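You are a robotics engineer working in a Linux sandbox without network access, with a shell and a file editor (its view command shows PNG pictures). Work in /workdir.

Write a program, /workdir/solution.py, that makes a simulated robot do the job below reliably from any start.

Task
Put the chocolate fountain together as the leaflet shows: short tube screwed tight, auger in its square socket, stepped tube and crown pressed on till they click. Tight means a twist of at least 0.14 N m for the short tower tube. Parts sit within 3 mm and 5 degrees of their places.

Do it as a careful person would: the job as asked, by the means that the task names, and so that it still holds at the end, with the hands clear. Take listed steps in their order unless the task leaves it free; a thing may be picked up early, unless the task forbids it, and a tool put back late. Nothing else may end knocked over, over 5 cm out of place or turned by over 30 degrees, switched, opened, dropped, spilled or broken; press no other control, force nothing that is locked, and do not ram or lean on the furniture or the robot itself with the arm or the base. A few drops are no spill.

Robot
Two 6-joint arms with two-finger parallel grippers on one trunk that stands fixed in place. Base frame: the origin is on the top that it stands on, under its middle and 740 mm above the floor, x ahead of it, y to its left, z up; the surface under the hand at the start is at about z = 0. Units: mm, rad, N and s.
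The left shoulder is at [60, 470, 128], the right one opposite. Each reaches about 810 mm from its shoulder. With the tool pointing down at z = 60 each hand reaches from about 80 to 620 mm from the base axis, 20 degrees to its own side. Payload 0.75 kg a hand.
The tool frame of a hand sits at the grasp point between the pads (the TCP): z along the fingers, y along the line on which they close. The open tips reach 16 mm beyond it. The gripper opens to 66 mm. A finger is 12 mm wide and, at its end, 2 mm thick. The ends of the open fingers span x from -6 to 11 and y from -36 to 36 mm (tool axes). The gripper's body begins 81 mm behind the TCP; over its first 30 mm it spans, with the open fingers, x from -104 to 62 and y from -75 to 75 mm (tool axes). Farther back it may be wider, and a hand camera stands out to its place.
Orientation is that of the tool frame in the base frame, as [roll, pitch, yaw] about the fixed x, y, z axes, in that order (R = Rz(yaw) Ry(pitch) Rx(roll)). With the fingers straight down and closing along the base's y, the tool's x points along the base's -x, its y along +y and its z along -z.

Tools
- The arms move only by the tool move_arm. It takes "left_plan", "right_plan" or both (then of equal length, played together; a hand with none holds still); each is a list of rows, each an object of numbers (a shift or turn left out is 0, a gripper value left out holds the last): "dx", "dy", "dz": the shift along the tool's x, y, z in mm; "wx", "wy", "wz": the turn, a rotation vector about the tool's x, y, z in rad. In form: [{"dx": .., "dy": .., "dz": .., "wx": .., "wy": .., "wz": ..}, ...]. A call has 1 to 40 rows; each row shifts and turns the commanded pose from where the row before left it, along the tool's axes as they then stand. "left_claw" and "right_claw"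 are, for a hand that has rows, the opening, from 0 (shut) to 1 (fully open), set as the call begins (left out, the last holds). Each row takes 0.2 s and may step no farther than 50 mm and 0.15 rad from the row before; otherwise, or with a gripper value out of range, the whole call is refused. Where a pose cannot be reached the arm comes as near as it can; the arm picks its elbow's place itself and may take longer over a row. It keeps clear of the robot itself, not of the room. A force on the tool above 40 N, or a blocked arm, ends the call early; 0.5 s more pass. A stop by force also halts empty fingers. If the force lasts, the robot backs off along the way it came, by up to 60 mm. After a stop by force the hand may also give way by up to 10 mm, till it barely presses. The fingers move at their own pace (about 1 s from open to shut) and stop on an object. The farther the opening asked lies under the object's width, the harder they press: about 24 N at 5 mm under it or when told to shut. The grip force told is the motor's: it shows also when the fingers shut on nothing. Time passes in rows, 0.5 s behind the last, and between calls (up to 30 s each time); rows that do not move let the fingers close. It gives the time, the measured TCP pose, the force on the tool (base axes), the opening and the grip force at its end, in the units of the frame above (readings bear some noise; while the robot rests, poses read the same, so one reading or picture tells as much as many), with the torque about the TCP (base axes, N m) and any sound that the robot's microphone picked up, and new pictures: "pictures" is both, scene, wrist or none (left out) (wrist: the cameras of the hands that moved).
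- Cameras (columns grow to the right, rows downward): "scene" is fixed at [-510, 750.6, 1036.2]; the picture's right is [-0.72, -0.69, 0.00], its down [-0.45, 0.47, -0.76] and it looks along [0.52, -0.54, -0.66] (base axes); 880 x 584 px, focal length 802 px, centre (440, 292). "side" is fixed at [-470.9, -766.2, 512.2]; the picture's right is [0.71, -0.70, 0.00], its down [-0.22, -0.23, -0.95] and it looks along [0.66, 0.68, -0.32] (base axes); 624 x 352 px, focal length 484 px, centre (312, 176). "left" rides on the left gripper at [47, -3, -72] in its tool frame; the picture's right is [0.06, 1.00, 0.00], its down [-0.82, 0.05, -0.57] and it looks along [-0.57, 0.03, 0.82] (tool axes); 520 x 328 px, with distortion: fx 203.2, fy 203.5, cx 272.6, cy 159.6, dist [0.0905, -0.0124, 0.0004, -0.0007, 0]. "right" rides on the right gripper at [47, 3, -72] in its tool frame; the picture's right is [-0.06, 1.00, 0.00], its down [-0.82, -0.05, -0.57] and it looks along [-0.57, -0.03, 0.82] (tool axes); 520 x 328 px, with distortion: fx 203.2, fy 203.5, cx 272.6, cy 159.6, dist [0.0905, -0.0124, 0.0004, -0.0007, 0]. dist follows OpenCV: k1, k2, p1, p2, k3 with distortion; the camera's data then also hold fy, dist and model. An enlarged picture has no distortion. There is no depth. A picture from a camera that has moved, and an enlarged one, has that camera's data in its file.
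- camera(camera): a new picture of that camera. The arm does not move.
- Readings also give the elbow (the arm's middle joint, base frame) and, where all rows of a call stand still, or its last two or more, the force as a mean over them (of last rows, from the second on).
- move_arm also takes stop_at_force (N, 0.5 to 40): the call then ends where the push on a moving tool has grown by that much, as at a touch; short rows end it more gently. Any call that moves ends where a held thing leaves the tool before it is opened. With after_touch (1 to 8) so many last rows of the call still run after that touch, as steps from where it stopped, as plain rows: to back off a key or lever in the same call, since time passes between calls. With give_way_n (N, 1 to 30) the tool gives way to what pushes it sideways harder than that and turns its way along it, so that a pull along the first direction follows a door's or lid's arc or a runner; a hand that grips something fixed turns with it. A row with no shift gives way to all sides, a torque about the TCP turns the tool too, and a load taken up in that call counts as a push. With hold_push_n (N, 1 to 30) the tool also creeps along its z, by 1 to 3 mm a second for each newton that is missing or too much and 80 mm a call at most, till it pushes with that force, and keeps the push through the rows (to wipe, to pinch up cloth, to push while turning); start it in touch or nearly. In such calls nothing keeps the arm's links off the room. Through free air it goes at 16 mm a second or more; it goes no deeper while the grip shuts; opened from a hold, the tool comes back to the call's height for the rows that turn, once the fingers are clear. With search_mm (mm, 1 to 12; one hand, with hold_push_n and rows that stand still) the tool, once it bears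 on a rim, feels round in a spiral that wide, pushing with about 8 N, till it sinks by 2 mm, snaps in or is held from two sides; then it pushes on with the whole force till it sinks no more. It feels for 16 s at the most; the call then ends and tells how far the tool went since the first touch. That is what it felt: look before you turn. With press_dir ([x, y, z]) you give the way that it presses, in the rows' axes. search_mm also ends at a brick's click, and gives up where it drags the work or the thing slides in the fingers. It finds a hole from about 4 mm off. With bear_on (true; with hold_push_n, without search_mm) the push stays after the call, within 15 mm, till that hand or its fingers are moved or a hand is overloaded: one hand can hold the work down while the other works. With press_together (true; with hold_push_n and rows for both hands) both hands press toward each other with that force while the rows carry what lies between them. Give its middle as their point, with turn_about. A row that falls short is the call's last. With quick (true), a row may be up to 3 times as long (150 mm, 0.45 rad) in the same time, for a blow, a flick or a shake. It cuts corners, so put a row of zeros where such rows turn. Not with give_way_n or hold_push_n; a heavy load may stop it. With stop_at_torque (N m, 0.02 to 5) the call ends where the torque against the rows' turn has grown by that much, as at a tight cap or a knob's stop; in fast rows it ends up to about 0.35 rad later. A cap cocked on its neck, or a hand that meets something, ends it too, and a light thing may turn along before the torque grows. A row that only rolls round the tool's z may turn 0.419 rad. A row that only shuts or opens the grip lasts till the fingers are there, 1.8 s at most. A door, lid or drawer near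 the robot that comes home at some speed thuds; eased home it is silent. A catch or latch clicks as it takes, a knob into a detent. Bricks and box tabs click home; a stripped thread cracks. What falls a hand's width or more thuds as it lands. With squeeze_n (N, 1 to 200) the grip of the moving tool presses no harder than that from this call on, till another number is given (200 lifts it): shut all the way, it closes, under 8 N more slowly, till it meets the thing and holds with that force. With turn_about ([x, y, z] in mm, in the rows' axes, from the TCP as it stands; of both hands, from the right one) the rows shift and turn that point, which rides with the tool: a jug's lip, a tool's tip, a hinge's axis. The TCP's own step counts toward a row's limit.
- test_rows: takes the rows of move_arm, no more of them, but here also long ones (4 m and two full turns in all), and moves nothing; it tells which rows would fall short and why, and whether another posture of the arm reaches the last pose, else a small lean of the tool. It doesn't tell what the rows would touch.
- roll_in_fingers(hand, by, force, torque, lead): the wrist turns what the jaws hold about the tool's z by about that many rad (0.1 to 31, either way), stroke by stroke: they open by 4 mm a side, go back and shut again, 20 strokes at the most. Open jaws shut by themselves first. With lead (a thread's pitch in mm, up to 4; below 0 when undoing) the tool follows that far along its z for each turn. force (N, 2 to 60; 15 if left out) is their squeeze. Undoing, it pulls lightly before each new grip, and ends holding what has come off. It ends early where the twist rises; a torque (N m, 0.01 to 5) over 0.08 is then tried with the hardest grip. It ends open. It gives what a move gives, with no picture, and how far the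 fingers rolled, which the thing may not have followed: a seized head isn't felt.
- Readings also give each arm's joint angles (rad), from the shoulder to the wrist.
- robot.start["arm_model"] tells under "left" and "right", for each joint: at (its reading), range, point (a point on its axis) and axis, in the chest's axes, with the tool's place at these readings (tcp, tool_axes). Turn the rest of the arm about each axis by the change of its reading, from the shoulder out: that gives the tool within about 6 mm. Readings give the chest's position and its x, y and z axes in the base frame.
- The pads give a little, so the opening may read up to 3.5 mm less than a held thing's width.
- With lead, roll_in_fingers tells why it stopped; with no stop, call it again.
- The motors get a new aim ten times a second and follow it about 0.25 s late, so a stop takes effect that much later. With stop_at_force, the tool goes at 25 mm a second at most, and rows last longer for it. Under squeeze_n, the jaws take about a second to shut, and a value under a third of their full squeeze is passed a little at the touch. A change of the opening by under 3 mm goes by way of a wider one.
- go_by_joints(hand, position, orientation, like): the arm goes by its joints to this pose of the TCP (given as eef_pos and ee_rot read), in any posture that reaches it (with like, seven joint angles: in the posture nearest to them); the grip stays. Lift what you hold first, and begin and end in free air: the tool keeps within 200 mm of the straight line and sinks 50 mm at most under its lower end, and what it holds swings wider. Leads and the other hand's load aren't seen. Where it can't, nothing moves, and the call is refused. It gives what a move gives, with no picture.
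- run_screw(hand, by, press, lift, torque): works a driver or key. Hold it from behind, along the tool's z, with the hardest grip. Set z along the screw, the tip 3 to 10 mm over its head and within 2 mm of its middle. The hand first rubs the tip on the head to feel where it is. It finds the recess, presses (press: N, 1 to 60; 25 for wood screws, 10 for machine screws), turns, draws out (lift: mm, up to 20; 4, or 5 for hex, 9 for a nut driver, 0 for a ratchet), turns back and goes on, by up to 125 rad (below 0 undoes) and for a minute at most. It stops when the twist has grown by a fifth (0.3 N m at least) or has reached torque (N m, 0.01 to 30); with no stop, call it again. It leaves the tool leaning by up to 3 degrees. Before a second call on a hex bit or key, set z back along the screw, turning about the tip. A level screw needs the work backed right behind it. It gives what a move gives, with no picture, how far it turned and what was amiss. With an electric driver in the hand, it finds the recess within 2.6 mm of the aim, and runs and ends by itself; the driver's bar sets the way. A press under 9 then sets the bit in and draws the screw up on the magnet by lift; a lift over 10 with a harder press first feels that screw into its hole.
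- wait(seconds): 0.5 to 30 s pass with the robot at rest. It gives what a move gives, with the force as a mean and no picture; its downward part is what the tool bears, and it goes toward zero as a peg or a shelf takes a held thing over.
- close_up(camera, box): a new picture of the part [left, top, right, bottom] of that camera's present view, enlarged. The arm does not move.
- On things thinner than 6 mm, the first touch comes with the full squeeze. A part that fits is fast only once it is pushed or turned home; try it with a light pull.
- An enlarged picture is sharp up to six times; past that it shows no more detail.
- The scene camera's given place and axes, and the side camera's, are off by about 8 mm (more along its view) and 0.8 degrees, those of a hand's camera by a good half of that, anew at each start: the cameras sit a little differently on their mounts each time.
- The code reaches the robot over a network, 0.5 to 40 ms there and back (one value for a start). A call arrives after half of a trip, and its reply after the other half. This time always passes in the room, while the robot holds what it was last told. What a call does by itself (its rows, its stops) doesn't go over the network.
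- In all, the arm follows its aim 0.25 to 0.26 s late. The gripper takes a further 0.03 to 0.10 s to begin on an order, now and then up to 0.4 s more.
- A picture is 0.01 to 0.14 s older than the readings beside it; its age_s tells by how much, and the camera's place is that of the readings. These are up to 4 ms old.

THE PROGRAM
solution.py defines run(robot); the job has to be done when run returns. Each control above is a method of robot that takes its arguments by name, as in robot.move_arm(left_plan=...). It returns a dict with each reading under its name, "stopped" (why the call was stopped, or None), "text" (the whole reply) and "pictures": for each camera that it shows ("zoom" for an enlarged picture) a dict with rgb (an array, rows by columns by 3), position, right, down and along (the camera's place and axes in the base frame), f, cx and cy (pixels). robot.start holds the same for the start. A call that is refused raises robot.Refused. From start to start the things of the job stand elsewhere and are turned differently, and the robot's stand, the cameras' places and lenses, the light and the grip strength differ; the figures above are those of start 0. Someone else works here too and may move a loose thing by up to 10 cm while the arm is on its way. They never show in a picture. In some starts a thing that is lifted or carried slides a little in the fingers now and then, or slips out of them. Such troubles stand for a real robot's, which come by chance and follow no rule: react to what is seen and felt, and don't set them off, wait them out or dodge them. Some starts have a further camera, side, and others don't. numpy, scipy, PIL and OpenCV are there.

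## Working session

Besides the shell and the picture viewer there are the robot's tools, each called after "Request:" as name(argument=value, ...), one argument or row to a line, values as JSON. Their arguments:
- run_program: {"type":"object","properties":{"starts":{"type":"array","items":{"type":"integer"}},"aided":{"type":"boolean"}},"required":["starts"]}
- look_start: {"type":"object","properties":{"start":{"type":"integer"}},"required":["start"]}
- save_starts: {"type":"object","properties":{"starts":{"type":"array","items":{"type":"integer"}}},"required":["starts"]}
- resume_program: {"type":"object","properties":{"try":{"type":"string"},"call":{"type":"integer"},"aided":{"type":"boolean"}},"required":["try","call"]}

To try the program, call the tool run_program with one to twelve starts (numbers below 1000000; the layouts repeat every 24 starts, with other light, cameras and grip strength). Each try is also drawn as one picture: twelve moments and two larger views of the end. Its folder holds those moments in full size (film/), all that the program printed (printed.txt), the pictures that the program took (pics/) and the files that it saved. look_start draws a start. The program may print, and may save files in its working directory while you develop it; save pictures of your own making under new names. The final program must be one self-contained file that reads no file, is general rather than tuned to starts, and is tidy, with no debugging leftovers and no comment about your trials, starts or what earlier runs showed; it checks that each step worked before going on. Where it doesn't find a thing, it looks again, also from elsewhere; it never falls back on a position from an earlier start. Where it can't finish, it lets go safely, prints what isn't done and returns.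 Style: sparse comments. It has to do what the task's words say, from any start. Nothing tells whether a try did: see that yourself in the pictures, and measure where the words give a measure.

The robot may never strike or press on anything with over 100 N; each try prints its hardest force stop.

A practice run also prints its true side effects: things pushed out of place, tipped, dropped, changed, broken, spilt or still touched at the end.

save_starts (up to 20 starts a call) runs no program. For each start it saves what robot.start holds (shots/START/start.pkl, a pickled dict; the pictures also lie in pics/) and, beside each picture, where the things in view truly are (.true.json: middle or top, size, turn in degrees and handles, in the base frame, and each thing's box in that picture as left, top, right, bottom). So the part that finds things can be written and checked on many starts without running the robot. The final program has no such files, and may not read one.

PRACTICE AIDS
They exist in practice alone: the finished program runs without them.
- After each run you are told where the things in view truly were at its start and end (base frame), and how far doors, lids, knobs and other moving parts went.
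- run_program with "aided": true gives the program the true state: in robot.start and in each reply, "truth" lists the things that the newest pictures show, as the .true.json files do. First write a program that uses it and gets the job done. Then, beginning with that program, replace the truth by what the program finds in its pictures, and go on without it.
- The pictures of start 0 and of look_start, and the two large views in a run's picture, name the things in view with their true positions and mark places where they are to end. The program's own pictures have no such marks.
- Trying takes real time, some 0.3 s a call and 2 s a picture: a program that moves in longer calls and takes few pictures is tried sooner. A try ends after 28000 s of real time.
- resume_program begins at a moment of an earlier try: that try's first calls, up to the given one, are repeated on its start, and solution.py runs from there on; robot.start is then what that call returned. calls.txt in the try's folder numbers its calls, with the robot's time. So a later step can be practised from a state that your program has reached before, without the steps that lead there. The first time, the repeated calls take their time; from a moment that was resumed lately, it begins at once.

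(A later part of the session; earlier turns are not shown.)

Request:
run_program(
  starts=[12,13,14,15,16,17,18,19,20,21,22,23],
)

```text
start 12: the program ran to its end; ended at 672 s after 454 calls; force stops 0; side effects: none; picture: runs/029_start12/film.png
truly, at the start (base frame, mm): fountain auger middle [178.0, -197.0, 101.0], turned -84.0 degrees; large fountain tier middle [217.0, 292.0, 21.0], turned -178.0 degrees; middle fountain tier middle [329.0, -192.0, 19.0], turned 166.0 degrees; small fountain tier middle [221.0, -350.0, 17.0], turned 153.0 degrees; short tower tube middle [54.0, -167.0, 38.0], turned -49.0 degrees; stepped tower tube middle [89.0, 66.0, 56.0], turned -107.0 degrees; fountain crown middle [343.0, 220.0, 16.0], turned 153.0 degrees; fountain base middle [250.0, 50.0, 52.0], turned -90.0 degrees; auger stand middle [178.0, -197.0, 11.0], turned -84.0 degrees; fountain leaflet middle [527.0, 354.0, 133.0], turned -90.0 degrees
truly, at the end (base frame, mm): fountain auger middle [250.0, 50.0, 174.0], turned -90.0 degrees; large fountain tier middle [250.0, 49.0, 128.0], turned 121.0 degrees; middle fountain tier middle [250.0, 50.0, 174.0], turned 136.0 degrees; small fountain tier middle [250.0, 50.0, 214.0], turned 107.0 degrees; short tower tube middle [250.0, 50.0, 116.0], turned 120.0 degrees; stepped tower tube middle [250.0, 50.0, 197.0], turned -92.0 degrees; fountain crown middle [250.0, 50.0, 257.0], turned -161.0 degrees; fountain leaflet middle [527.0, 354.0, 133.0], turned -90.0 degrees
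The short tube is tightened with 0.32 N m.
The short tube is in place.
The auger is in place.
The large tier is in place.
The stepped tube is clicked home.
The middle tier is in place.
The small tier is in place.
The crown is clicked home.

start 13: the program ran to its end; ended at 780 s after 503 calls; force stops 0; side effects: none; picture: runs/029_start13/film.png
truly, at the start (base frame, mm): fountain auger middle [223.0, -195.0, 101.0], turned -59.0 degrees; large fountain tier middle [342.0, 278.0, 21.0], turned -102.0 degrees; middle fountain tier middle [466.0, -148.0, 19.0], turned -127.0 degrees; small fountain tier middle [342.0, -388.0, 17.0], turned -73.0 degrees; short tower tube middle [57.0, -164.0, 38.0], turned 113.0 degrees; stepped tower tube middle [194.0, 296.0, 56.0], turned 4.0 degrees; fountain crown middle [319.0, 434.0, 16.0], turned -32.0 degrees; fountain base middle [250.0, 0.0, 52.0], turned -90.0 degrees; auger stand middle [223.0, -195.0, 11.0], turned -59.0 degrees; fountain leaflet middle [540.0, 302.0, 133.0], turned -90.0 degrees
truly, at the end (base frame, mm): fountain auger middle [250.0, 0.0, 174.0], turned -90.0 degrees; large fountain tier middle [250.0, 0.0, 128.0], turned -102.0 degrees; middle fountain tier middle [250.0, 0.0, 174.0], turned -75.0 degrees; small fountain tier middle [250.0, 0.0, 214.0], turned 65.0 degrees; stepped tower tube middle [250.0, 0.0, 197.0], turned -128.0 degrees; fountain crown middle [250.0, 0.0, 257.0], turned -176.0 degrees; fountain leaflet middle [540.0, 302.0, 133.0], turned -90.0 degrees
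The short tube is tightened with 0.60 N m.
The short tube is in place.
The auger is in place.
The large tier is in place.
Setback with the stepped tube: the stepped tube does not show in the hand.
The stepped tube is clicked home.
The middle tier is in place.
The small tier is in place.
The crown is clicked home.

start 14: the program ran to its end; ended at 657 s after 448 calls; force stops 0; side effects: none; picture: runs/029_start14/film.png
truly, at the start (base frame, mm): fountain auger middle [270.0, -262.0, 101.0], turned -72.0 degrees; large fountain tier middle [254.0, 220.0, 21.0], turned -91.0 degrees; middle fountain tier middle [422.0, -214.0, 19.0], turned 42.0 degrees; small fountain tier middle [133.0, -286.0, 17.0], turned 14.0 degrees; short tower tube middle [221.0, -155.0, 38.0], turned 114.0 degrees; stepped tower tube middle [227.0, 396.0, 56.0], turned 53.0 degrees; fountain crown middle [45.0, 125.0, 16.0], turned -153.0 degrees; fountain leaflet middle [579.0, 330.0, 133.0], turned -89.0 degrees; auger stand middle [270.0, -262.0, 11.0], turned -72.0 degrees
truly, at the end (base frame, mm): fountain auger middle [300.0, 0.0, 174.0], turned -90.0 degrees; large fountain tier middle [300.0, 0.0, 128.0], turned -152.0 degrees; middle fountain tier middle [300.0, 0.0, 174.0], turned 103.0 degrees; small fountain tier middle [300.0, 0.0, 214.0], turned -90.0 degrees; short tower tube middle [300.0, 0.0, 116.0], turned -81.0 degrees; stepped tower tube middle [300.0, 0.0, 197.0], turned -80.0 degrees; fountain crown middle [300.0, 0.0, 257.0], turned 133.0 degrees; auger stand middle [268.0, -263.0, 11.0], turned -72.0 degrees; fountain leaflet middle [579.0, 330.0, 133.0], turned -89.0 degrees
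The short tube is tightened with 0.58 N m.
The short tube is in place.
The auger is in place.
The large tier is in place.
The stepped tube is clicked home.
The middle tier is in place.
The small tier is in place.
The crown is clicked home.

start 15: the program ran to its end; ended at 659 s after 440 calls; force stops 0; side effects: none; picture: runs/029_start15/film.png
truly, at the start (base frame, mm): fountain auger middle [257.0, -336.0, 101.0], turned -99.0 degrees; large fountain tier middle [289.0, 343.0, 21.0], turned -89.0 degrees; middle fountain tier middle [40.0, -175.0, 19.0], turned 42.0 degrees; small fountain tier middle [417.0, -263.0, 17.0], turned 75.0 degrees; short tower tube middle [95.0, -31.0, 38.0], turned 65.0 degrees; stepped tower tube middle [298.0, 161.0, 56.0], turned 20.0 degrees; fountain crown middle [62.0, 308.0, 16.0], turned 160.0 degrees; fountain base middle [300.0, -50.0, 52.0], turned -90.0 degrees; auger stand middle [257.0, -336.0, 11.0], turned -99.0 degrees; fountain leaflet middle [568.0, 214.0, 133.0], turned -89.0 degrees
truly, at the end (base frame, mm): fountain auger middle [300.0, -50.0, 174.0], turned -90.0 degrees; large fountain tier middle [300.0, -50.0, 128.0], turned -166.0 degrees; middle fountain tier middle [300.0, -50.0, 174.0], turned 89.0 degrees; small fountain tier middle [300.0, -50.0, 214.0], turned 165.0 degrees; short tower tube middle [300.0, -50.0, 116.0], turned -176.0 degrees; stepped tower tube middle [300.0, -50.0, 197.0], turned -56.0 degrees; fountain crown middle [300.0, -50.0, 257.0], turned 71.0 degrees; auger stand middle [255.0, -336.0, 11.0], turned -98.0 degrees
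The short tube is tightened with 0.64 N m.
The short tube is in place.
The auger is in place.
The large tier is in place.
The stepped tube is clicked home.
The middle tier is in place.
The small tier is in place.
Setback with the crown: the crown is not where it was.
The crown is clicked home.

start 16: the program ran to its end; ended at 642 s after 456 calls; force stops 0; side effects: none; picture: runs/029_start16/film.png
truly, at the start (base frame, mm): fountain auger middle [248.0, -187.0, 101.0], turned -100.0 degrees; large fountain tier middle [346.0, 228.0, 21.0], turned -5.0 degrees; middle fountain tier middle [456.0, -253.0, 19.0], turned 127.0 degrees; small fountain tier middle [222.0, -488.0, 17.0], turned -107.0 degrees; short tower tube middle [113.0, -61.0, 38.0], turned 85.0 degrees; stepped tower tube middle [150.0, 212.0, 56.0], turned 17.0 degrees; fountain crown middle [239.0, 509.0, 16.0], turned 97.0 degrees; fountain base middle [300.0, 0.0, 52.0], turned -90.0 degrees; auger stand middle [248.0, -187.0, 11.0], turned -100.0 degrees; fountain leaflet middle [575.0, 285.0, 133.0], turned -93.0 degrees
truly, at the end (base frame, mm): fountain auger middle [300.0, 0.0, 174.0], turned -90.0 degrees; large fountain tier middle [300.0, 0.0, 128.0], turned 8.0 degrees; middle fountain tier middle [456.0, -253.0, 19.0], turned 127.0 degrees; small fountain tier middle [222.0, -488.0, 17.0], turned -107.0 degrees; short tower tube middle [300.0, 0.0, 116.0], turned -96.0 degrees; stepped tower tube middle [300.0, 0.0, 197.0], turned 103.0 degrees; fountain crown middle [239.0, 509.0, 16.0], turned 97.0 degrees
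The short tube is tightened with 0.52 N m.
The short tube is in place.
The auger is in place.
The large tier is in place.
Setback with the stepped tube: the stepped tube does not click.
Setback with the stepped tube: the stepped tube does not click.
Setback with the stepped tube: the stepped tube does not click.
Stopped, as the stepped tube does not click. Not done: stepped tube, middle tier, small tier, crown

start 17: the program ran to its end; ended at 641 s after 457 calls; force stops 0; side effects: none; picture: runs/029_start17/film.png
truly, at the start (base frame, mm): fountain auger middle [121.0, -207.0, 101.0], turned -123.0 degrees; large fountain tier middle [343.0, 286.0, 21.0], turned -86.0 degrees; middle fountain tier middle [379.0, -165.0, 19.0], turned 179.0 degrees; small fountain tier middle [188.0, -362.0, 17.0], turned 80.0 degrees; short tower tube middle [11.0, 110.0, 38.0], turned -154.0 degrees; stepped tower tube middle [102.0, 288.0, 56.0], turned -53.0 degrees; fountain crown middle [213.0, 376.0, 16.0], turned -89.0 degrees; fountain base middle [250.0, 50.0, 52.0], turned -90.0 degrees; auger stand middle [121.0, -207.0, 11.0], turned -123.0 degrees; fountain leaflet middle [551.0, 368.0, 133.0], turned -89.0 degrees
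truly, at the end (base frame, mm): fountain auger middle [250.0, 50.0, 174.0], turned -91.0 degrees; large fountain tier middle [250.0, 50.0, 128.0], turned -133.0 degrees; middle fountain tier middle [379.0, -165.0, 19.0], turned 179.0 degrees; small fountain tier middle [188.0, -362.0, 17.0], turned 80.0 degrees; short tower tube middle [250.0, 50.0, 116.0], turned 41.0 degrees; stepped tower tube middle [250.0, 50.0, 197.0], turned -115.0 degrees; fountain crown middle [213.0, 376.0, 16.0], turned -89.0 degrees; fountain leaflet middle [551.0, 368.0, 133.0], turned -89.0 degrees
The short tube is tightened with 0.46 N m.
The short tube is in place.
The auger is in place.
The large tier is in place.
Setback with the stepped tube: the stepped tube does not click.
Setback with the stepped tube: the stepped tube does not click.
Setback with the stepped tube: the stepped tube does not click.
Stopped, as the stepped tube does not click. Not done: stepped tube, middle tier, small tier, crown

start 18: the program ran to its end; ended at 674 s after 453 calls; force stops 0; side effects: none; picture: runs/029_start18/film.png
truly, at the start (base frame, mm): fountain auger middle [127.0, -285.0, 101.0], turned -77.0 degrees; large fountain tier middle [301.0, 262.0, 21.0], turned 103.0 degrees; middle fountain tier middle [327.0, -145.0, 19.0], turned 89.0 degrees; small fountain tier middle [380.0, -309.0, 17.0], turned 116.0 degrees; short tower tube middle [101.0, -145.0, 38.0], turned -75.0 degrees; stepped tower tube middle [122.0, 261.0, 56.0], turned 175.0 degrees; fountain crown middle [197.0, 406.0, 16.0], turned 1.0 degrees; fountain base middle [250.0, 50.0, 52.0], turned -90.0 degrees; auger stand middle [127.0, -285.0, 11.0], turned -77.0 degrees; fountain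 leaflet middle [550.0, 351.0, 133.0], turned -91.0 degrees
truly, at the end (base frame, mm): fountain auger middle [250.0, 50.0, 174.0], turned -90.0 degrees; large fountain tier middle [250.0, 50.0, 128.0], turned 40.0 degrees; middle fountain tier middle [250.0, 49.0, 174.0], turned 57.0 degrees; small fountain tier middle [250.0, 49.0, 214.0], turned -124.0 degrees; short tower tube middle [250.0, 50.0, 116.0], turned 128.0 degrees; stepped tower tube middle [250.0, 50.0, 197.0], turned -127.0 degrees; fountain crown middle [250.0, 50.0, 257.0], turned -165.0 degrees; fountain leaflet middle [550.0, 351.0, 133.0], turned -91.0 degrees; auger stand middle [127.0, -287.0, 11.0], turned -78.0 degrees
The short tube is tightened with 0.33 N m.
The short tube is in place.
The auger is in place.
Setback with the large tier: the large tier is not where it was.
The large tier is in place.
The stepped tube is clicked home.
The middle tier is in place.
The small tier is in place.
The crown is clicked home.

start 19: the program ran to its end; ended at 717 s after 490 calls; force stops 0; side effects: none; picture: runs/029_start19/film.png
truly, at the start (base frame, mm): fountain auger middle [257.0, -214.0, 101.0], turned -87.0 degrees; large fountain tier middle [339.0, 223.0, 21.0], turned 178.0 degrees; middle fountain tier middle [426.0, -215.0, 19.0], turned -178.0 degrees; small fountain tier middle [461.0, -459.0, 17.0], turned -40.0 degrees; short tower tube middle [1.0, -211.0, 38.0], turned 167.0 degrees; stepped tower tube middle [120.0, 158.0, 56.0], turned 175.0 degrees; fountain crown middle [198.0, 418.0, 16.0], turned 44.0 degrees; fountain base middle [300.0, 0.0, 52.0], turned -90.0 degrees; auger stand middle [257.0, -214.0, 11.0], turned -87.0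 degrees; fountain leaflet middle [577.0, 307.0, 133.0], turned -92.0 degrees
truly, at the end (base frame, mm): fountain auger middle [300.0, 0.0, 174.0], turned -90.0 degrees; large fountain tier middle [300.0, 0.0, 128.0], turned -153.0 degrees; middle fountain tier middle [300.0, 0.0, 174.0], turned -104.0 degrees; small fountain tier middle [300.0, 1.0, 214.0], turned 77.0 degrees; short tower tube middle [300.0, 0.0, 116.0], turned -55.0 degrees; stepped tower tube middle [300.0, 0.0, 197.0], turned 143.0 degrees; fountain crown middle [300.0, 0.0, 257.0], turned -154.0 degrees; fountain leaflet middle [577.0, 307.0, 133.0], turned -92.0 degrees
The short tube is tightened with 0.33 N m.
The short tube is in place.
The auger is in place.
The large tier is in place.
The stepped tube is clicked home.
The middle tier is in place.
The small tier is in place.
The crown is clicked home.

start 20: the program ran to its end; ended at 658 s after 442 calls; force stops 0; side effects: none; picture: runs/029_start20/film.png
truly, at the start (base frame, mm): fountain auger middle [162.0, -157.0, 101.0], turned -115.0 degrees; large fountain tier middle [355.0, 386.0, 21.0], turned -170.0 degrees; middle fountain tier middle [506.0, -244.0, 19.0], turned 83.0 degrees; small fountain tier middle [287.0, -383.0, 17.0], turned -173.0 degrees; short tower tube middle [184.0, -261.0, 38.0], turned 98.0 degrees; stepped tower tube middle [259.0, 202.0, 56.0], turned 79.0 degrees; fountain crown middle [158.0, 331.0, 16.0], turned 94.0 degrees; fountain base middle [300.0, 50.0, 52.0], turned -90.0 degrees; auger stand middle [162.0, -157.0, 11.0], turned -115.0 degrees; fountain leaflet middle [577.0, 349.0, 133.0], turned -92.0 degrees
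truly, at the end (base frame, mm): fountain auger middle [300.0, 50.0, 174.0], turned -89.0 degrees; large fountain tier middle [300.0, 50.0, 128.0], turned 87.0 degrees; middle fountain tier middle [300.0, 50.0, 174.0], turned 160.0 degrees; small fountain tier middle [300.0, 51.0, 214.0], turned -39.0 degrees; short tower tube middle [300.0, 50.0, 116.0], turned -144.0 degrees; stepped tower tube middle [300.0, 50.0, 197.0], turned 109.0 degrees; fountain crown middle [300.0, 50.0, 257.0], turned -5.0 degrees; fountain leaflet middle [577.0, 349.0, 133.0], turned -92.0 degrees
The short tube is tightened with 0.46 N m.
The short tube is in place.
The auger is in place.
The large tier is in place.
The stepped tube is clicked home.
The middle tier is in place.
The small tier is in place.
The crown is clicked home.

start 21: the program ran to its end; ended at 379 s after 241 calls; force stops 0; side effects: none; picture: runs/029_start21/film.png
truly, at the start (base frame, mm): fountain auger middle [104.0, -353.0, 101.0], turned -90.0 degrees; large fountain tier middle [182.0, 149.0, 21.0], turned -91.0 degrees; middle fountain tier middle [375.0, -239.0, 19.0], turned -97.0 degrees; small fountain tier middle [232.0, -285.0, 17.0], turned 70.0 degrees; short tower tube middle [19.0, -255.0, 38.0], turned 161.0 degrees; stepped tower tube middle [408.0, -16.0, 56.0], turned 129.0 degrees; fountain crown middle [329.0, 193.0, 16.0], turned 68.0 degrees; fountain leaflet middle [492.0, 324.0, 133.0], turned -90.0 degrees; auger stand middle [104.0, -353.0, 11.0], turned -90.0 degrees; fountain base middle [250.0, -50.0, 52.0], turned -90.0 degrees
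truly, at the end (base frame, mm): fountain auger middle [250.0, -50.0, 174.0], turned -90.0 degrees; large fountain tier middle [182.0, 150.0, 21.0], turned -92.0 degrees; middle fountain tier middle [375.0, -239.0, 19.0], turned -97.0 degrees; small fountain tier middle [232.0, -285.0, 17.0], turned 70.0 degrees; short tower tube middle [250.0, -50.0, 116.0], turned -48.0 degrees; stepped tower tube middle [408.0, -16.0, 56.0], turned 129.0 degrees; fountain crown middle [329.0, 193.0, 16.0], turned 68.0 degrees; fountain leaflet middle [492.0, 324.0, 133.0], turned -90.0 degrees; auger stand middle [104.0, -353.0, 11.0], turned -90.0 degrees
The short tube is tightened with 0.36 N m.
The short tube is in place.
The auger is in place.
Setback with the large tier: the right arm has no clear way.
Setback with the large tier: the right arm has no clear way.
Setback with the large tier: the right arm has no clear way.
Stopped, as the right arm has no clear way. Not done: large tier, stepped tube, middle tier, small tier, crown

start 22: the program ran to its end; ended at 655 s after 444 calls; force stops 0; side effects: none; picture: runs/029_start22/film.png
truly, at the start (base frame, mm): fountain auger middle [215.0, -281.0, 101.0], turned -98.0 degrees; large fountain tier middle [274.0, 426.0, 21.0], turned -73.0 degrees; middle fountain tier middle [409.0, -285.0, 19.0], turned -63.0 degrees; small fountain tier middle [297.0, -473.0, 17.0], turned 124.0 degrees; short tower tube middle [198.0, -157.0, 38.0], turned 96.0 degrees; stepped tower tube middle [315.0, 242.0, 56.0], turned -4.0 degrees; fountain crown middle [199.0, 170.0, 16.0], turned -170.0 degrees; auger stand middle [215.0, -281.0, 11.0], turned -98.0 degrees; fountain leaflet middle [560.0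, 267.0, 133.0], turned -99.0 degrees; fountain base middle [300.0, 0.0, 52.0], turned -90.0 degrees
truly, at the end (base frame, mm): fountain auger middle [300.0, 0.0, 174.0], turned -90.0 degrees; large fountain tier middle [300.0, 0.0, 128.0], turned -163.0 degrees; middle fountain tier middle [300.0, 0.0, 174.0], turned 14.0 degrees; small fountain tier middle [300.0, 0.0, 214.0], turned -99.0 degrees; short tower tube middle [300.0, 0.0, 116.0], turned -84.0 degrees; stepped tower tube middle [300.0, 0.0, 197.0], turned -94.0 degrees; fountain crown middle [300.0, 0.0, 257.0], turned 100.0 degrees; auger stand middle [216.0, -282.0, 11.0], turned -98.0 degrees
The short tube is tightened with 0.58 N m.
The short tube is in place.
The auger is in place.
The large tier is in place.
The stepped tube is clicked home.
The middle tier is in place.
The small tier is in place.
The crown is clicked home.

start 23: the program ran to its end; ended at 385 s after 245 calls; force stops 0; side effects: none; picture: runs/029_start23/film.png
truly, at the start (base frame, mm): fountain auger middle [194.0, -369.0, 101.0], turned -92.0 degrees; large fountain tier middle [177.0, 173.0, 21.0], turned 151.0 degrees; middle fountain tier middle [337.0, -296.0, 19.0], turned -48.0 degrees; small fountain tier middle [426.0, -489.0, 17.0], turned -61.0 degrees; short tower tube middle [148.0, -98.0, 38.0], turned 146.0 degrees; stepped tower tube middle [494.0, -82.0, 56.0], turned -156.0 degrees; fountain crown middle [223.0, 372.0, 16.0], turned -6.0 degrees; auger stand middle [194.0, -369.0, 11.0], turned -92.0 degrees; fountain base middle [300.0, -50.0, 52.0], turned -90.0 degrees; fountain leaflet middle [521.0, 309.0, 133.0], turned -79.0 degrees
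truly, at the end (base frame, mm): fountain auger middle [300.0, -50.0, 174.0], turned -92.0 degrees; large fountain tier middle [177.0, 170.0, 21.0], turned 150.0 degrees; middle fountain tier middle [337.0, -296.0, 19.0], turned -48.0 degrees; small fountain tier middle [426.0, -489.0, 17.0], turned -61.0 degrees; short tower tube middle [300.0, -50.0, 116.0], turned -11.0 degrees; stepped tower tube middle [494.0, -82.0, 56.0], turned -156.0 degrees; fountain crown middle [223.0, 372.0, 16.0], turned -6.0 degrees; auger stand middle [194.0, -369.0, 11.0], turned -92.0 degrees; fountain leaflet middle [521.0, 309.0, 133.0], turned -79.0 degrees
The short tube is tightened with 0.28 N m.
The short tube is in place.
The auger is in place.
Setback with the large tier: the right arm has no clear way.
Setback with the large tier: the right arm has no clear way.
Setback with the large tier: the right arm has no clear way.
Stopped, as the right arm has no clear way. Not done: large tier, stepped tube, middle tier, small tier, crown
```

```bash
cd /workdir; cat dev/build.sh; cat dev/x16.py; sed -n 1,140p dev/dbg.py; sed -n 255,330p runs/029_start16/calls.txt | tr '\n' ';'
```

```text
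#!/bin/bash
cd /workdir/dev; cat a_geom.py b_vision.py c_shapes.py d_model.py e_arm.py f_cell.py g_find.py h_scout.py i_task.py "$@" > ../solution.py; python3 -c "import sys; sys.path.insert(0,'/workdir'); sys.dont_write_bytecode=True; import solution"


_mount = Job.mount
def mount(self, step):
    self.cell.arms['left'].call(STILL); checkpoint(self, 'before ' + step.name); _mount(self, step)
Job.mount = mount
_recover = Job.recover
def recover(self, step, trouble):
    checkpoint(self, 'recover ' + step.name, STEPS.index(step), type(trouble).__name__, trouble.args); _recover(self, step, trouble)
Job.recover = recover
def run(robot):
    t0 = time.time(); job = Job(Spy(robot))
    try: job.run(); print('ALL DONE', job.cell.snaps)
    except Trouble as e: log(traceback.format_exc()); print('FAILED', repr(e)); job.give_up()
    except Exception as e: log(traceback.format_exc()); print('CRASH', repr(e))
    finally: save_record(job.cell); print('real', round(time.time() - t0), 'cpu', round(time.process_time()))


# ---- development only
STILL = [{'dx': 0.}]
import pickle, time, os, io, traceback
np.set_printoptions(precision=2, suppress=True, linewidth=200)
LOGF = open('log.txt', 'w', buffering=1)
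def log(*a): print(*a, file=LOGF)
TRUE = {'base': 'fountain base', 'large tier': 'large fountain tier', 'middle tier': 'middle fountain tier', 'small tier': 'small fountain tier', 'crown': 'fountain crown', 'short tube': 'short tower tube', 'stepped tube': 'stepped tower tube', 'stand': 'auger stand', 'auger': 'fountain auger'}
SHOTS, RECORD, LAST, NCALL = [], [], {}, [0]
class Spy:
    def __init__(s, robot): s._r = robot; s.start = robot.start; s.Refused = robot.Refused
    def __getattr__(s, name):
        def f(**k):
            NCALL[0] += 1; r = getattr(s._r, name)(**k)
            if r.get('truth') is not None: LAST['truth'] = {t['name']: t for t in r['truth']}
            extra = [l for l in r['text'].split('\n') if not l.startswith(('time_s', 'left_', 'right_', 'chest')) and 'joints allow' not in l]
            if name not in ('camera', 'close_up') and (extra or set(k) - {'left_plan', 'right_plan'}): log('    >', NCALL[0], name, {a: b for a, b in k.items() if 'plan' not in a}, ' | '.join(extra)[:500], 'w', r.get('left_grip_width'), r.get('right_grip_width'))
            LAST['reply'] = r
            if 'heard' in r['text']: log('   HEARD', repr(r.get('heard')))
            return r
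        return f
_fit_shape = fit_shape
def fit_shape(pic, shape, t0, R0, cov, screens=()):
    t = time.process_time()
    fit = _fit_shape(pic, shape, t0, R0, cov, screens)
    SHOTS.append(dict(pic=pic, t0=t0, R0=R0, cov=cov, fit=fit, dt=time.process_time() - t, screens=screens, shape=shape))
    return fit
def overlay(pic, fit, scale=1.3):
    im = cv2.resize(pic.rgb[:, :, ::-1], None, fx=scale, fy=scale, interpolation=cv2.INTER_CUBIC)
    if fit is not None:
        for (u, v), q in zip(fit.uv, fit.support):
            cv2.circle(im, (int(round(((u + .5) * scale - .5) * 16)), int(round(((v + .5) * scale - .5) * 16))), 14, (0, 255, 0) if q > .2 else (255, 0, 255), -1, cv2.LINE_AA, 4)
    return im
_look = Cell.look
def look(self, camera, body, *a, **k):
    SHOTS.clear()
    name = ([m for m, s in [*SHAPES.items(), *TUMBLED.items()] if s is body.shape] + ['?'])[0]
    ok = _look(self, camera, body, *a, **k)
    if SHOTS:
        s = max(SHOTS, key=lambda s: s['fit'].quality if s['fit'] else 0); f = s['fit']; i = NCALL[0]
        os.makedirs('fits', exist_ok=True)
        cv2.imwrite(f'fits/{i:03d}_{camera}_{name.replace(" ", "")}.jpg', overlay(s['pic'], f), [1, 85])
        c = self.frame(self.model.cameras[camera]); b = self.frame(body); pic = s['pic']
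        RECORD.append(dict(call=i, camera=camera, name=name, hand=body.hand, data=dict(f=pic.f[0], cx=pic.c[0] + .5, cy=pic.c[1] + .5), jpg=cv2.imencode('.jpg', pic.rgb, [1, 97])[1], t0=s['t0'], R0=s['R0'], cov=s['cov'], cam=(c.p, c.R), body=(b.p, b.R), ok=ok,
                           fit=f and (f.t, f.R, f.quality), arms={h: (a.q, a.width, a.pose()[:2]) for h, a in self.arms.items()},
                           screens=[(SOLID_NAMES.get(id(sh)), p, R) for sh, p, R in s['screens']]))
        msg = f'  look {i} {camera} {name}{"*" if body.hand else ""} d={norm(s["t0"]):.0f}'
        if f is not None:
            msg += f' q={f.quality:.2f} n={len(f.uv)} moved {f.t - s["t0"]} {np.degrees(norm(swing(f.R[:, 2], s["R0"][:, 2]))):.1f}deg'
        if len(SHOTS) > 1: msg += ' of ' + str([round(float(s['fit'].quality), 2) for s in SHOTS if s['fit']])
        if ok:
            e, _ = self.model.misfit(self.model.sightings[-1]); msg += f' chi {e @ self.model.sightings[-1][-1] @ e:.0f}'
        else: msg += ' REJECTED'
        t = LAST.get('truth', {}).get(TRUE.get(name))
        if t: msg += f' | true {t["centre"]} tilt {t["tilt"]} off {(b.at(body.shape.height / 2) - t["centre"]).round(1)}'
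        log(msg)
    else: log(f'  look {camera} {name}: not in view')
    return ok
Cell.look = look
SOLID_NAMES = {**{id(s): f'TUMBLED[{n!r}]' for n, s in TUMBLED.items()}, **{id(s): f'SHAPES[{n!r}]' for n, s in SHAPES.items()}}
for n in ('FINGERS[0]', 'FINGERS[1]', 'GRIPPER', 'FOREARM', 'UPPER_ARM', 'ARM_FOOT', 'MAST', 'MAST_FOOT'): SOLID_NAMES[id(eval(n))] = n
_drive = Arm.drive
def drive(self, path, **k):
    r = _drive(self, path, **k); p, R, _ = self.pose(); p1, R1, _ = self.pose(path[-1])
    log(f'  m{NCALL[0]} t={r["time_s"]:.0f} {self.hand} {len(path)} -> {p.round(1)} err {(p - p1).round(1)} rot {np.degrees(norm(rotvec(R @ R1.T))):.1f} F {r.get(self.hand + "_ft_force")} w {self.width} {r["stopped"] or ""}')
    return r
Arm.drive = drive
def snap(cell, camera, P=None, rad=None, tag=''):
    c = cell.frame(cell.model.cameras[camera]); lens = cell.lenses[camera]
    if P is None: d = cell.robot.camera(camera=camera)['pictures'][camera]
    else:
        t = c.R.T @ (P - c.p); uv = lens.pixel(t); size = np.array([lens.w, lens.h]); half = np.maximum(lens.f[0] * rad / t[2], size / 12)
        try: d = cell.robot.close_up(camera=camera, box=np.r_[np.maximum(uv - half, 0), np.minimum(uv + half, size)].round().astype(int).tolist())['pictures']['zoom']
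        except cell.robot.Refused as e: log('refused', tag, e); return
    os.makedirs('snaps', exist_ok=True); cv2.imwrite(f'snaps/{NCALL[0]:03d}_{tag}.png', d['rgb'][..., ::-1])
def save_record(cell):
    pickle.dump(dict(record=RECORD, x=cell.model.x, cams={n: cell.model.local(b) for n, b in cell.model.cameras.items()}, parts={n: (cell.frame(b).p, cell.frame(b).R) for n, b in cell.parts.items()}), open('record.pkl', 'wb'))
    for h in HANDS:
        x = cell.model.x[cell.model.errors[h]]; log(h, 'dq', np.degrees(x[:6]), 'dp', x[6:], 'cam', cell.model.local(cell.model.cameras[h])[0], np.degrees(cell.model.x[cell.model.cameras[h].index[3:]]))
    log('cpu', time.process_time(), 'unknowns', len(cell.model.x))
import base64, zlib
def _named():
    g = globals(); d = {n: v for n, v in g.items() if isinstance(v, type) and v.__module__ == Job.__module__}
    d.update({n: eval(n) for n in SOLID_NAMES.values()}); d['SOCKET'] = SOCKET
    return d
def checkpoint(job, tag, *extra):
    ids = {id(v): n for n, v in _named().items()}; ids[id(job.cell.robot)] = 'ROBOT'
    class P(pickle.Pickler):
        def persistent_id(s, o): return 'IMG' if isinstance(o, np.ndarray) and o.ndim == 3 and o.size > 1e5 else ids.get(id(o))
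    b = io.BytesIO(); job.model.factor = None; P(b, 4).dump((job, NCALL[0], extra))
    os.makedirs('ck', exist_ok=True); open(f'ck/{NCALL[0]:04d}_{tag.replace(" ", "")}.txt', 'w').write(base64.b64encode(zlib.compress(b.getvalue())).decode()); log('CHECKPOINT', NCALL[0], tag)
def restore(robot, text):
    names = _named(); names['ROBOT'] = robot; names['IMG'] = None
    class U(pickle.Unpickler):
        def persistent_load(s, n): return names[n]
    job, NCALL[0], extra = U(io.BytesIO(zlib.decompress(base64.b64decode(text)))).load()
    return (job, *extra)
def truth(*names): return ' '.join(f'{n}: {t["centre"]} turn {t.get("yaw")} tilt {t["tilt"]}' for n in names for t in [LAST.get('truth', {}).get(TRUE[n])] if t)
255 388.9 s move_arm;256 389.1 s close_up;257 390.7 s move_arm;258 392.5 s move_arm;259 393.4 s move_arm;260 393.5 s close_up;261 396.1 s move_arm;262 398.3 s move_arm;263 398.4 s close_up;264 402.0 s move_arm;265 402.2 s close_up;266 406.7 s move_arm;267 406.9 s close_up;268 407.5 s close_up;269 409.0 s move_arm;270 409.2 s close_up;271 409.7 s close_up;272 410.3 s close_up;273 411.8 s move_arm;274 413.6 s move_arm;275 414.5 s move_arm;276 415.5 s move_arm;277 417.2 s move_arm;278 419.0 s move_arm;279 419.1 s close_up;280 419.7 s close_up;281 420.2 s close_up;282 420.8 s close_up;283 422.3 s move_arm;284 424.2 s move_arm;285 424.4 s close_up;286 426.3 s move_arm;287 426.5 s close_up;288 428.1 s move_arm;289 428.3 s close_up;290 430.2 s move_arm;291 430.4 s close_up;292 432.3 s move_arm;293 432.5 s close_up;294 435.9 s move_arm;295 437.9 s move_arm;296 438.1 s close_up;297 438.8 s close_up;298 439.7 s close_up;299 440.4 s close_up;300 444.3 s move_arm;301 444.5 s close_up;302 446.7 s move_arm;303 447.6 s move_arm;304 448.6 s move_arm;305 449.5 s move_arm;306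 450.9 s move_arm;307 452.0 s move_arm;308 453.1 s move_arm;309 454.5 s move_arm;310 455.4 s move_arm;311 456.6 s move_arm;312 457.6 s move_arm;313 457.8 s close_up;314 459.8 s move_arm;315 460.8 s move_arm;316 462.2 s move_arm;317 463.3 s move_arm;318 464.5 s move_arm;319 465.6 s move_arm;320 467.0 s move_arm;321 468.5 s move_arm;322 470.3 s move_arm;323 472.2 s move_arm;324 473.2 s move_arm;325 474.4 s move_arm;326 475.3 s move_arm;327 475.6 s close_up;328 477.5 s move_arm;329 478.4 s move_arm;330 479.8 s move_arm;
```

View /workdir/runs/029_start21/film.png

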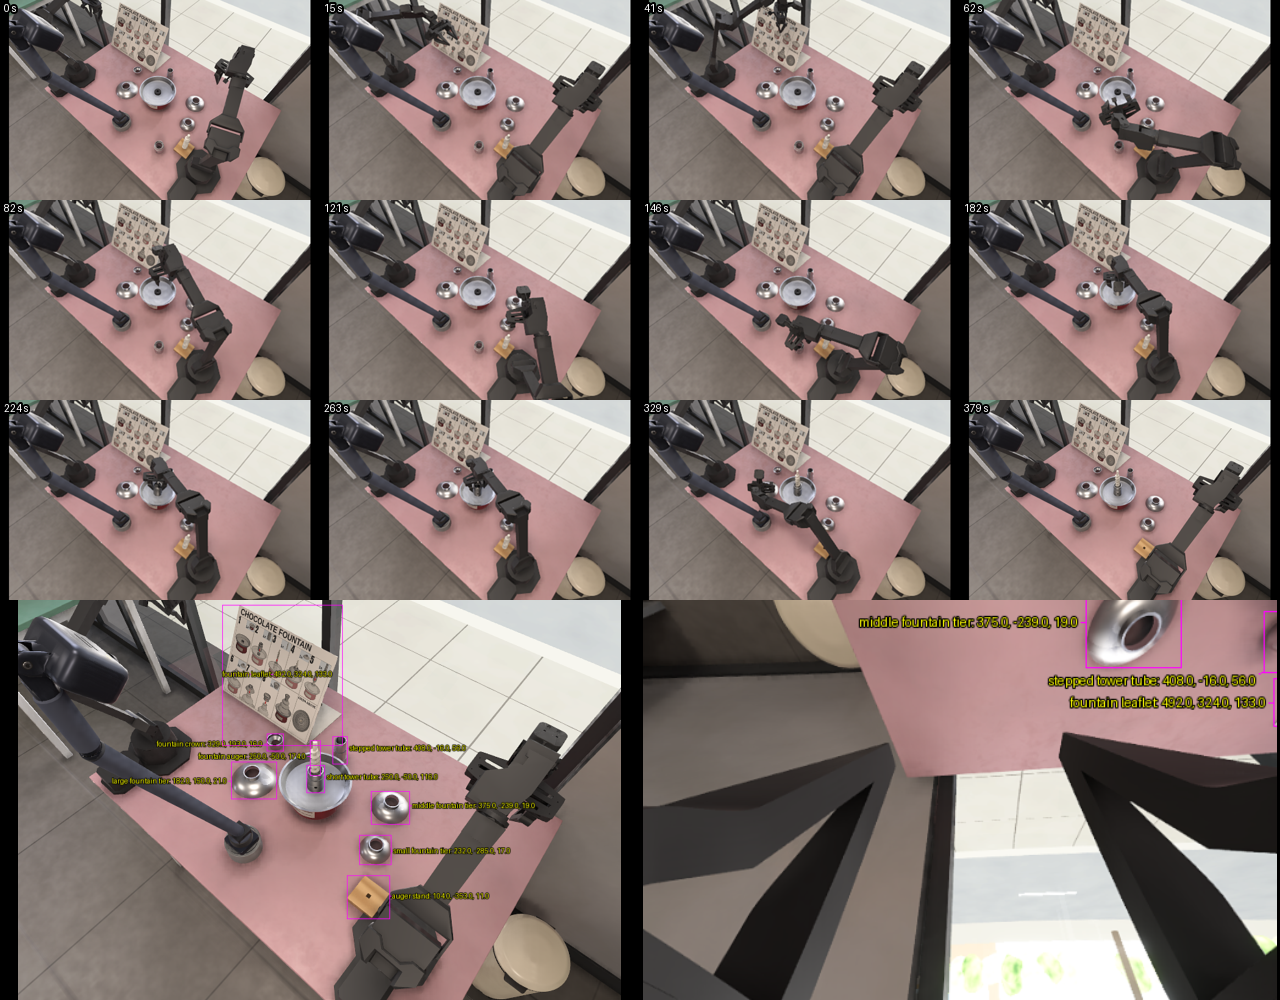

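```bash
cd /workdir/dev; cp ../solution.py old/c8/solution_029.py; ./build.sh dbg.py x16.py
```

```text
(no output)
```

Request:
run_program(
  starts=[13,16,17,21,23],
  aided=true,
)

```text
start 13: the program ran to its end; ended at 711 s after 499 calls; force stops 0; side effects: none; picture: runs/030_start13/film.png
truly, at the start (base frame, mm): fountain auger middle [223.0, -195.0, 101.0], turned -59.0 degrees; large fountain tier middle [342.0, 278.0, 21.0], turned -102.0 degrees; middle fountain tier middle [466.0, -148.0, 19.0], turned -127.0 degrees; small fountain tier middle [342.0, -388.0, 17.0], turned -73.0 degrees; short tower tube middle [57.0, -164.0, 38.0], turned 113.0 degrees; stepped tower tube middle [194.0, 296.0, 56.0], turned 4.0 degrees; fountain crown middle [319.0, 434.0, 16.0], turned -32.0 degrees; fountain base middle [250.0, 0.0, 52.0], turned -90.0 degrees; auger stand middle [223.0, -195.0, 11.0], turned -59.0 degrees; fountain leaflet middle [540.0, 302.0, 133.0], turned -90.0 degrees
truly, at the end (base frame, mm): fountain auger middle [250.0, 0.0, 174.0], turned -90.0 degrees; large fountain tier middle [250.0, 0.0, 128.0], turned -101.0 degrees; middle fountain tier middle [251.0, 0.0, 174.0], turned -60.0 degrees; small fountain tier middle [250.0, 0.0, 214.0], turned 62.0 degrees; short tower tube middle [250.0, 0.0, 116.0], turned -79.0 degrees; stepped tower tube middle [250.0, 0.0, 197.0], turned -94.0 degrees; fountain crown middle [250.0, 0.0, 257.0], turned 175.0 degrees; fountain leaflet middle [540.0, 302.0, 133.0], turned -90.0 degrees
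The short tube is tightened with 0.75 N m.
The short tube is in place.
The auger is in place.
The large tier is in place.
The stepped tube is clicked home.
Setback with the middle tier: the middle tier is not where it was.
The middle tier is in place.
The small tier is in place.
The crown is clicked home.
ALL DONE 2
real 1642 cpu 156

start 16: the program ran to its end; ended at 652 s after 438 calls; force stops 0; side effects: none; picture: runs/030_start16/film.png
truly, at the start (base frame, mm): fountain auger middle [248.0, -187.0, 101.0], turned -100.0 degrees; large fountain tier middle [346.0, 228.0, 21.0], turned -5.0 degrees; middle fountain tier middle [456.0, -253.0, 19.0], turned 127.0 degrees; small fountain tier middle [222.0, -488.0, 17.0], turned -107.0 degrees; short tower tube middle [113.0, -61.0, 38.0], turned 85.0 degrees; stepped tower tube middle [150.0, 212.0, 56.0], turned 17.0 degrees; fountain crown middle [239.0, 509.0, 16.0], turned 97.0 degrees; fountain base middle [300.0, 0.0, 52.0], turned -90.0 degrees; auger stand middle [248.0, -187.0, 11.0], turned -100.0 degrees; fountain leaflet middle [575.0, 285.0, 133.0], turned -93.0 degrees
truly, at the end (base frame, mm): fountain auger middle [300.0, 0.0, 174.0], turned -90.0 degrees; large fountain tier middle [300.0, 0.0, 128.0], turned 8.0 degrees; middle fountain tier middle [300.0, 1.0, 174.0], turned -158.0 degrees; small fountain tier middle [300.0, 0.0, 214.0], turned 103.0 degrees; short tower tube middle [300.0, 0.0, 116.0], turned -94.0 degrees; stepped tower tube middle [300.0, 0.0, 197.0], turned 105.0 degrees; fountain crown middle [300.0, 0.0, 257.0], turned -81.0 degrees
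The short tube is tightened with 0.32 N m.
The short tube is in place.
The auger is in place.
The large tier is in place.
The stepped tube is clicked home.
The middle tier is in place.
The small tier is in place.
The crown is clicked home.
ALL DONE 2
real 1474 cpu 139

start 17: the program ran to its end; ended at 707 s after 491 calls; force stops 0; side effects: none; picture: runs/030_start17/film.png
truly, at the start (base frame, mm): fountain auger middle [121.0, -207.0, 101.0], turned -123.0 degrees; large fountain tier middle [343.0, 286.0, 21.0], turned -86.0 degrees; middle fountain tier middle [379.0, -165.0, 19.0], turned 179.0 degrees; small fountain tier middle [188.0, -362.0, 17.0], turned 80.0 degrees; short tower tube middle [11.0, 110.0, 38.0], turned -154.0 degrees; stepped tower tube middle [102.0, 288.0, 56.0], turned -53.0 degrees; fountain crown middle [213.0, 376.0, 16.0], turned -89.0 degrees; fountain base middle [250.0, 50.0, 52.0], turned -90.0 degrees; auger stand middle [121.0, -207.0, 11.0], turned -123.0 degrees; fountain leaflet middle [551.0, 368.0, 133.0], turned -89.0 degrees
truly, at the end (base frame, mm): fountain auger middle [250.0, 50.0, 174.0], turned -91.0 degrees; large fountain tier middle [250.0, 50.0, 128.0], turned -133.0 degrees; middle fountain tier middle [250.0, 49.0, 174.0], turned -107.0 degrees; small fountain tier middle [250.0, 50.0, 214.0], turned -13.0 degrees; short tower tube middle [250.0, 50.0, 116.0], turned 41.0 degrees; stepped tower tube middle [250.0, 50.0, 197.0], turned -112.0 degrees; fountain crown middle [250.0, 50.0, 257.0], turned 136.0 degrees; fountain leaflet middle [551.0, 368.0, 133.0], turned -89.0 degrees
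The short tube is tightened with 0.29 N m.
The short tube is in place.
The auger is in place.
The large tier is in place.
The stepped tube is clicked home.
The middle tier is in place.
The small tier is in place.
The crown is clicked home.
ALL DONE 2
real 1648 cpu 154

start 21: the program ran to its end; ended at 387 s after 247 calls; force stops 0; side effects: none; picture: runs/030_start21/film.png
truly, at the start (base frame, mm): fountain auger middle [104.0, -353.0, 101.0], turned -90.0 degrees; large fountain tier middle [182.0, 149.0, 21.0], turned -91.0 degrees; middle fountain tier middle [375.0, -239.0, 19.0], turned -97.0 degrees; small fountain tier middle [232.0, -285.0, 17.0], turned 70.0 degrees; short tower tube middle [19.0, -255.0, 38.0], turned 161.0 degrees; stepped tower tube middle [408.0, -16.0, 56.0], turned 129.0 degrees; fountain crown middle [329.0, 193.0, 16.0], turned 68.0 degrees; fountain leaflet middle [492.0, 324.0, 133.0], turned -90.0 degrees; auger stand middle [104.0, -353.0, 11.0], turned -90.0 degrees; fountain base middle [250.0, -50.0, 52.0], turned -90.0 degrees
truly, at the end (base frame, mm): fountain auger middle [250.0, -50.0, 174.0], turned -89.0 degrees; large fountain tier middle [181.0, 151.0, 21.0], turned -92.0 degrees; middle fountain tier middle [375.0, -239.0, 19.0], turned -97.0 degrees; small fountain tier middle [232.0, -285.0, 17.0], turned 70.0 degrees; short tower tube middle [250.0, -50.0, 116.0], turned -80.0 degrees; stepped tower tube middle [408.0, -16.0, 56.0], turned 129.0 degrees; fountain crown middle [329.0, 193.0, 16.0], turned 68.0 degrees; fountain leaflet middle [492.0, 324.0, 133.0], turned -90.0 degrees; auger stand middle [104.0, -354.0, 11.0], turned -90.0 degrees
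The short tube is tightened with 0.28 N m.
The short tube is in place.
The auger is in place.
Setback with the large tier: the right arm has no clear way.
Setback with the large tier: the right arm has no clear way.
Setback with the large tier: the right arm has no clear way.
FAILED Trouble('the right arm has no clear way')
real 789 cpu 63

start 23: the program ran to its end; ended at 387 s after 257 calls; force stops 0; side effects: none; picture: runs/030_start23/film.png
truly, at the start (base frame, mm): fountain auger middle [194.0, -369.0, 101.0], turned -92.0 degrees; large fountain tier middle [177.0, 173.0, 21.0], turned 151.0 degrees; middle fountain tier middle [337.0, -296.0, 19.0], turned -48.0 degrees; small fountain tier middle [426.0, -489.0, 17.0], turned -61.0 degrees; short tower tube middle [148.0, -98.0, 38.0], turned 146.0 degrees; stepped tower tube middle [494.0, -82.0, 56.0], turned -156.0 degrees; fountain crown middle [223.0, 372.0, 16.0], turned -6.0 degrees; auger stand middle [194.0, -369.0, 11.0], turned -92.0 degrees; fountain base middle [300.0, -50.0, 52.0], turned -90.0 degrees; fountain leaflet middle [521.0, 309.0, 133.0], turned -79.0 degrees
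truly, at the end (base frame, mm): fountain auger middle [304.0, -50.0, 174.0], turned -91.0 degrees; large fountain tier middle [177.0, 172.0, 21.0], turned 151.0 degrees; middle fountain tier middle [337.0, -296.0, 19.0], turned -48.0 degrees; small fountain tier middle [426.0, -489.0, 17.0], turned -61.0 degrees; short tower tube middle [300.0, -50.0, 116.0], turned -4.0 degrees; stepped tower tube middle [494.0, -82.0, 56.0], turned -156.0 degrees; fountain crown middle [223.0, 372.0, 16.0], turned -6.0 degrees; auger stand middle [193.0, -369.0, 11.0], turned -92.0 degrees; fountain leaflet middle [521.0, 309.0, 133.0], turned -79.0 degrees
The short tube is tightened with 0.32 N m.
The short tube is in place.
The auger is in place.
Setback with the large tier: the right arm has no clear way.
Setback with the large tier: the right arm has no clear way.
Setback with the large tier: the right arm has no clear way.
FAILED Trouble('the right arm has no clear way')
real 748 cpu 62
```

```bash
cd /workdir/runs; sed -n '/CHECKPOINT.*before large/,$p' 030_start21/log.txt | cut -c1-220 | head -90
```

```text
CHECKPOINT 217 before large tier
===== large tier right 36 58.00000000000001 True [ 0.69  0.5  -0.53]
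  m218 t=330 left 14 -> [279.6 470.  374.7] err [-0.4  0.  -3.6] rot 0.9 F [0.9, -0.7, -7.0] w 66.1 
    > 219 move_arm {'right_claw': 1.0}  w 66.1 65.5
  m219 t=335 right 21 -> [181.6 149.3  84.4] err [3.  3.7 0.4] rot 0.9 F [0.1, -5.3, 3.3] w 65.5 
  look 220 right large tier d=123 q=0.62 n=464 moved [-0.6  -1.26 -0.3 ] 0.0deg chi 0 | true [182.0, 149.0, 21.0] tilt 0 off [ 1.9 -0.2 -0.2]
  m221 t=337 right 1 -> [181.1 147.2  75.5] err [2.3 2.1 3.6] rot 0.5 F [0.8, 2.6, 4.2] w 65.5 
  m222 t=338 right 1 -> [179.8 145.7  72.8] err [0.9 0.5 0.9] rot 0.1 F [1.4, 6.2, 0.4] w 65.5 
  m223 t=339 right 2 -> [179.2 145.5  49.8] err [0.4 0.3 0.9] rot 0.4 F [-0.5, 1.6, 4.2] w 65.5 
  m224 t=340 right 1 -> [178.5 145.5  44.1] err [-0.4  0.3  1.2] rot 0.2 F [0.1, 2.4, 3.7] w 65.5 
  m225 t=341 right 1 -> [178.8 144.6  43. ] err [ 0.  -0.6  0.1] rot 0.2 F [0.3, 1.4, 3.0] w 65.5 
  look 226 right large tier d=103 q=0.54 n=374 moved [-0.19 -0.13  0.33] 0.2deg chi 4 | true [182.0, 149.0, 21.0] tilt 0 off [ 2.  -0.2 -0.2]
    > 227 move_arm {'right_claw': 0.0}  w 66.1 50.9
  m228 t=344 right 3 -> [176.6 143.1  72.5] err [ -1.2  -1.8 -13.7] rot 1.4 F [-0.1, 0.8, -6.9] w 50.9 
  look 229 right large tier* d=105 q=0.63 n=332 moved [-0.01  0.07 -0.33] 0.3deg chi 0 | true [181.0, 147.0, 49.0] tilt 1 off [ 1.2 -0.8 -0.9]
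  m230 t=349 left 17 -> [261.8  77.  252.2] err [ 1.3 -1.7 -5.2] rot 0.9 F [0.3, 0.9, 4.0] w 66.1 
  look 231 left base d=350 q=0.68 n=384 moved [-0.07  0.27  0.36] 0.1deg chi 0 | true [250.0, -50.0, 52.0] tilt 0 off [ 2.5 -0.2  0. ]
TROUBLE Trouble('the right arm has no clear way') large tier: [181.0, 148.0, 51.0] turn -92.0 tilt 1 base: [250.0, -50.0, 52.0] turn -90.0 tilt 0
CHECKPOINT 231 recover large tier
    > 232 move_arm {'right_claw': 0.0}  w 66.1 50.9
  m233 t=354 left 1 -> [261.3  78.4 257.2] err [ 0.7  0.1 -0.2] rot 0.2 F [2.2, -1.4, -4.2] w 66.1 
  look 234 left base d=354 q=0.70 n=373 moved [-0.39  0.05 -0.16] 0.1deg chi 0 | true [250.0, -50.0, 52.0] tilt 0 off [ 2.3 -0.1  0. ]
TROUBLE Trouble('the right arm has no clear way') large tier: [181.0, 148.0, 53.0] turn -92.0 tilt 1 base: [250.0, -50.0, 52.0] turn -90.0 tilt 0
CHECKPOINT 234 recover large tier
    > 235 move_arm {'right_claw': 0.0}  w 66.1 50.9
  m236 t=360 left 1 -> [261.7  78.9 257.7] err [1.2 0.6 0.3] rot 0.3 F [3.5, -2.3, 1.2] w 66.1 
  look 237 left base d=355 q=0.69 n=374 moved [ 0.4  -0.02 -0.09] 0.1deg chi 0 | true [250.0, -50.0, 52.0] tilt 0 off [ 2.6 -0.   0. ]
TROUBLE Trouble('the right arm has no clear way') large tier: [181.0, 148.0, 55.0] turn -92.0 tilt 0 base: [250.0, -50.0, 52.0] turn -90.0 tilt 0
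Traceback (most recent call last):
  File "solution.py", line 2159, in run
    try: job.run(); print('ALL DONE', job.cell.snaps)
         ~~~~~~~^^
  File "solution.py", line 2028, in run
    self.mount(step)
    ~~~~~~~~~~^^^^^^
  File "solution.py", line 2151, in mount
    self.cell.arms['left'].call(STILL); checkpoint(self, 'before ' + step.name); _mount(self, step)
                                                                                 ~~~~~~^^^^^^^^^^^^
  File "solution.py", line 2023, in mount
    raise troubles[-1]
  File "solution.py", line 2017, in mount
    self.insert(step)
    ~~~~~~~~~~~^^^^^^
  File "solution.py", line 1836, in insert
    cell.travel(arm, arm.posture(*self.over(first, hover)))
    ~~~~~~~~~~~^^^^^^^^^^^^^^^^^^^^^^^^^^^^^^^^^^^^^^^^^^^^
  File "solution.py", line 976, in travel
    raise Trouble(f'the {arm.hand} arm has no clear way')
<run_path>.Trouble: the right arm has no clear way

  m238 t=364 right 1 -> [176.9 144.3  79.1] err [0.3 0.1 0.7] rot 0.1 F [-0.6, 3.7, -0.1] w 50.9 
  m239 t=365 right 2 -> [176.1 142.9  63.3] err [-0.5 -1.3 -5.8] rot 0.5 F [0.4, -3.6, 2.0] w 50.9 
    > 240 move_arm {'stop_at_force': 12}  w 66.1 50.9
  m240 t=368 right 7 -> [177.2 146.   45.3] err [0.5 1.8 4.2] rot 0.5 F [-0.5, -3.8, 7.0] w 50.9 
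    > 241 move_arm {'right_claw': 1.0}  w 66.1 66.1
  m242 t=372 right 6 -> [143.6 121.  103.9] err [ 1.3 -0.3 -5.3] rot 0.4 F [-0.5, 11.3, -5.2] w 66.1 
    > 243 move_arm {'left_claw': 1.0}  w 66.1 66.1
  m244 t=377 left 17 -> [279.8 470.4 378.7] err [-0.1  0.3  0.4] rot 0.6 F [-0.3, -0.8, -6.7] w 66.1 
    > 245 move_arm {'right_claw': 1.0}  w 66.1 66.1
  m247 t=387 right 31 -> [ 283.  -471.2  376.2] err [ 2.9 -1.4 -1.7] rot 0.6 F [1.0, 2.3, 4.5] w 66.1 
left dq [-0.18 -0.33 -0.08  0.01 -0.2  -2.57] dp [-0.38 -0.83 -1.81] cam [ 51.12  -5.76 -78.38] [-0.59  0.08  0.1 ]
right dq [-0.43 -0.51  0.36  2.43 -2.03  1.33] dp [-0.67 -3.67  0.51] cam [ 44.92   1.91 -74.44] [-0.18  0.35  0.05]
cpu 62.761846117 unknowns 522
```

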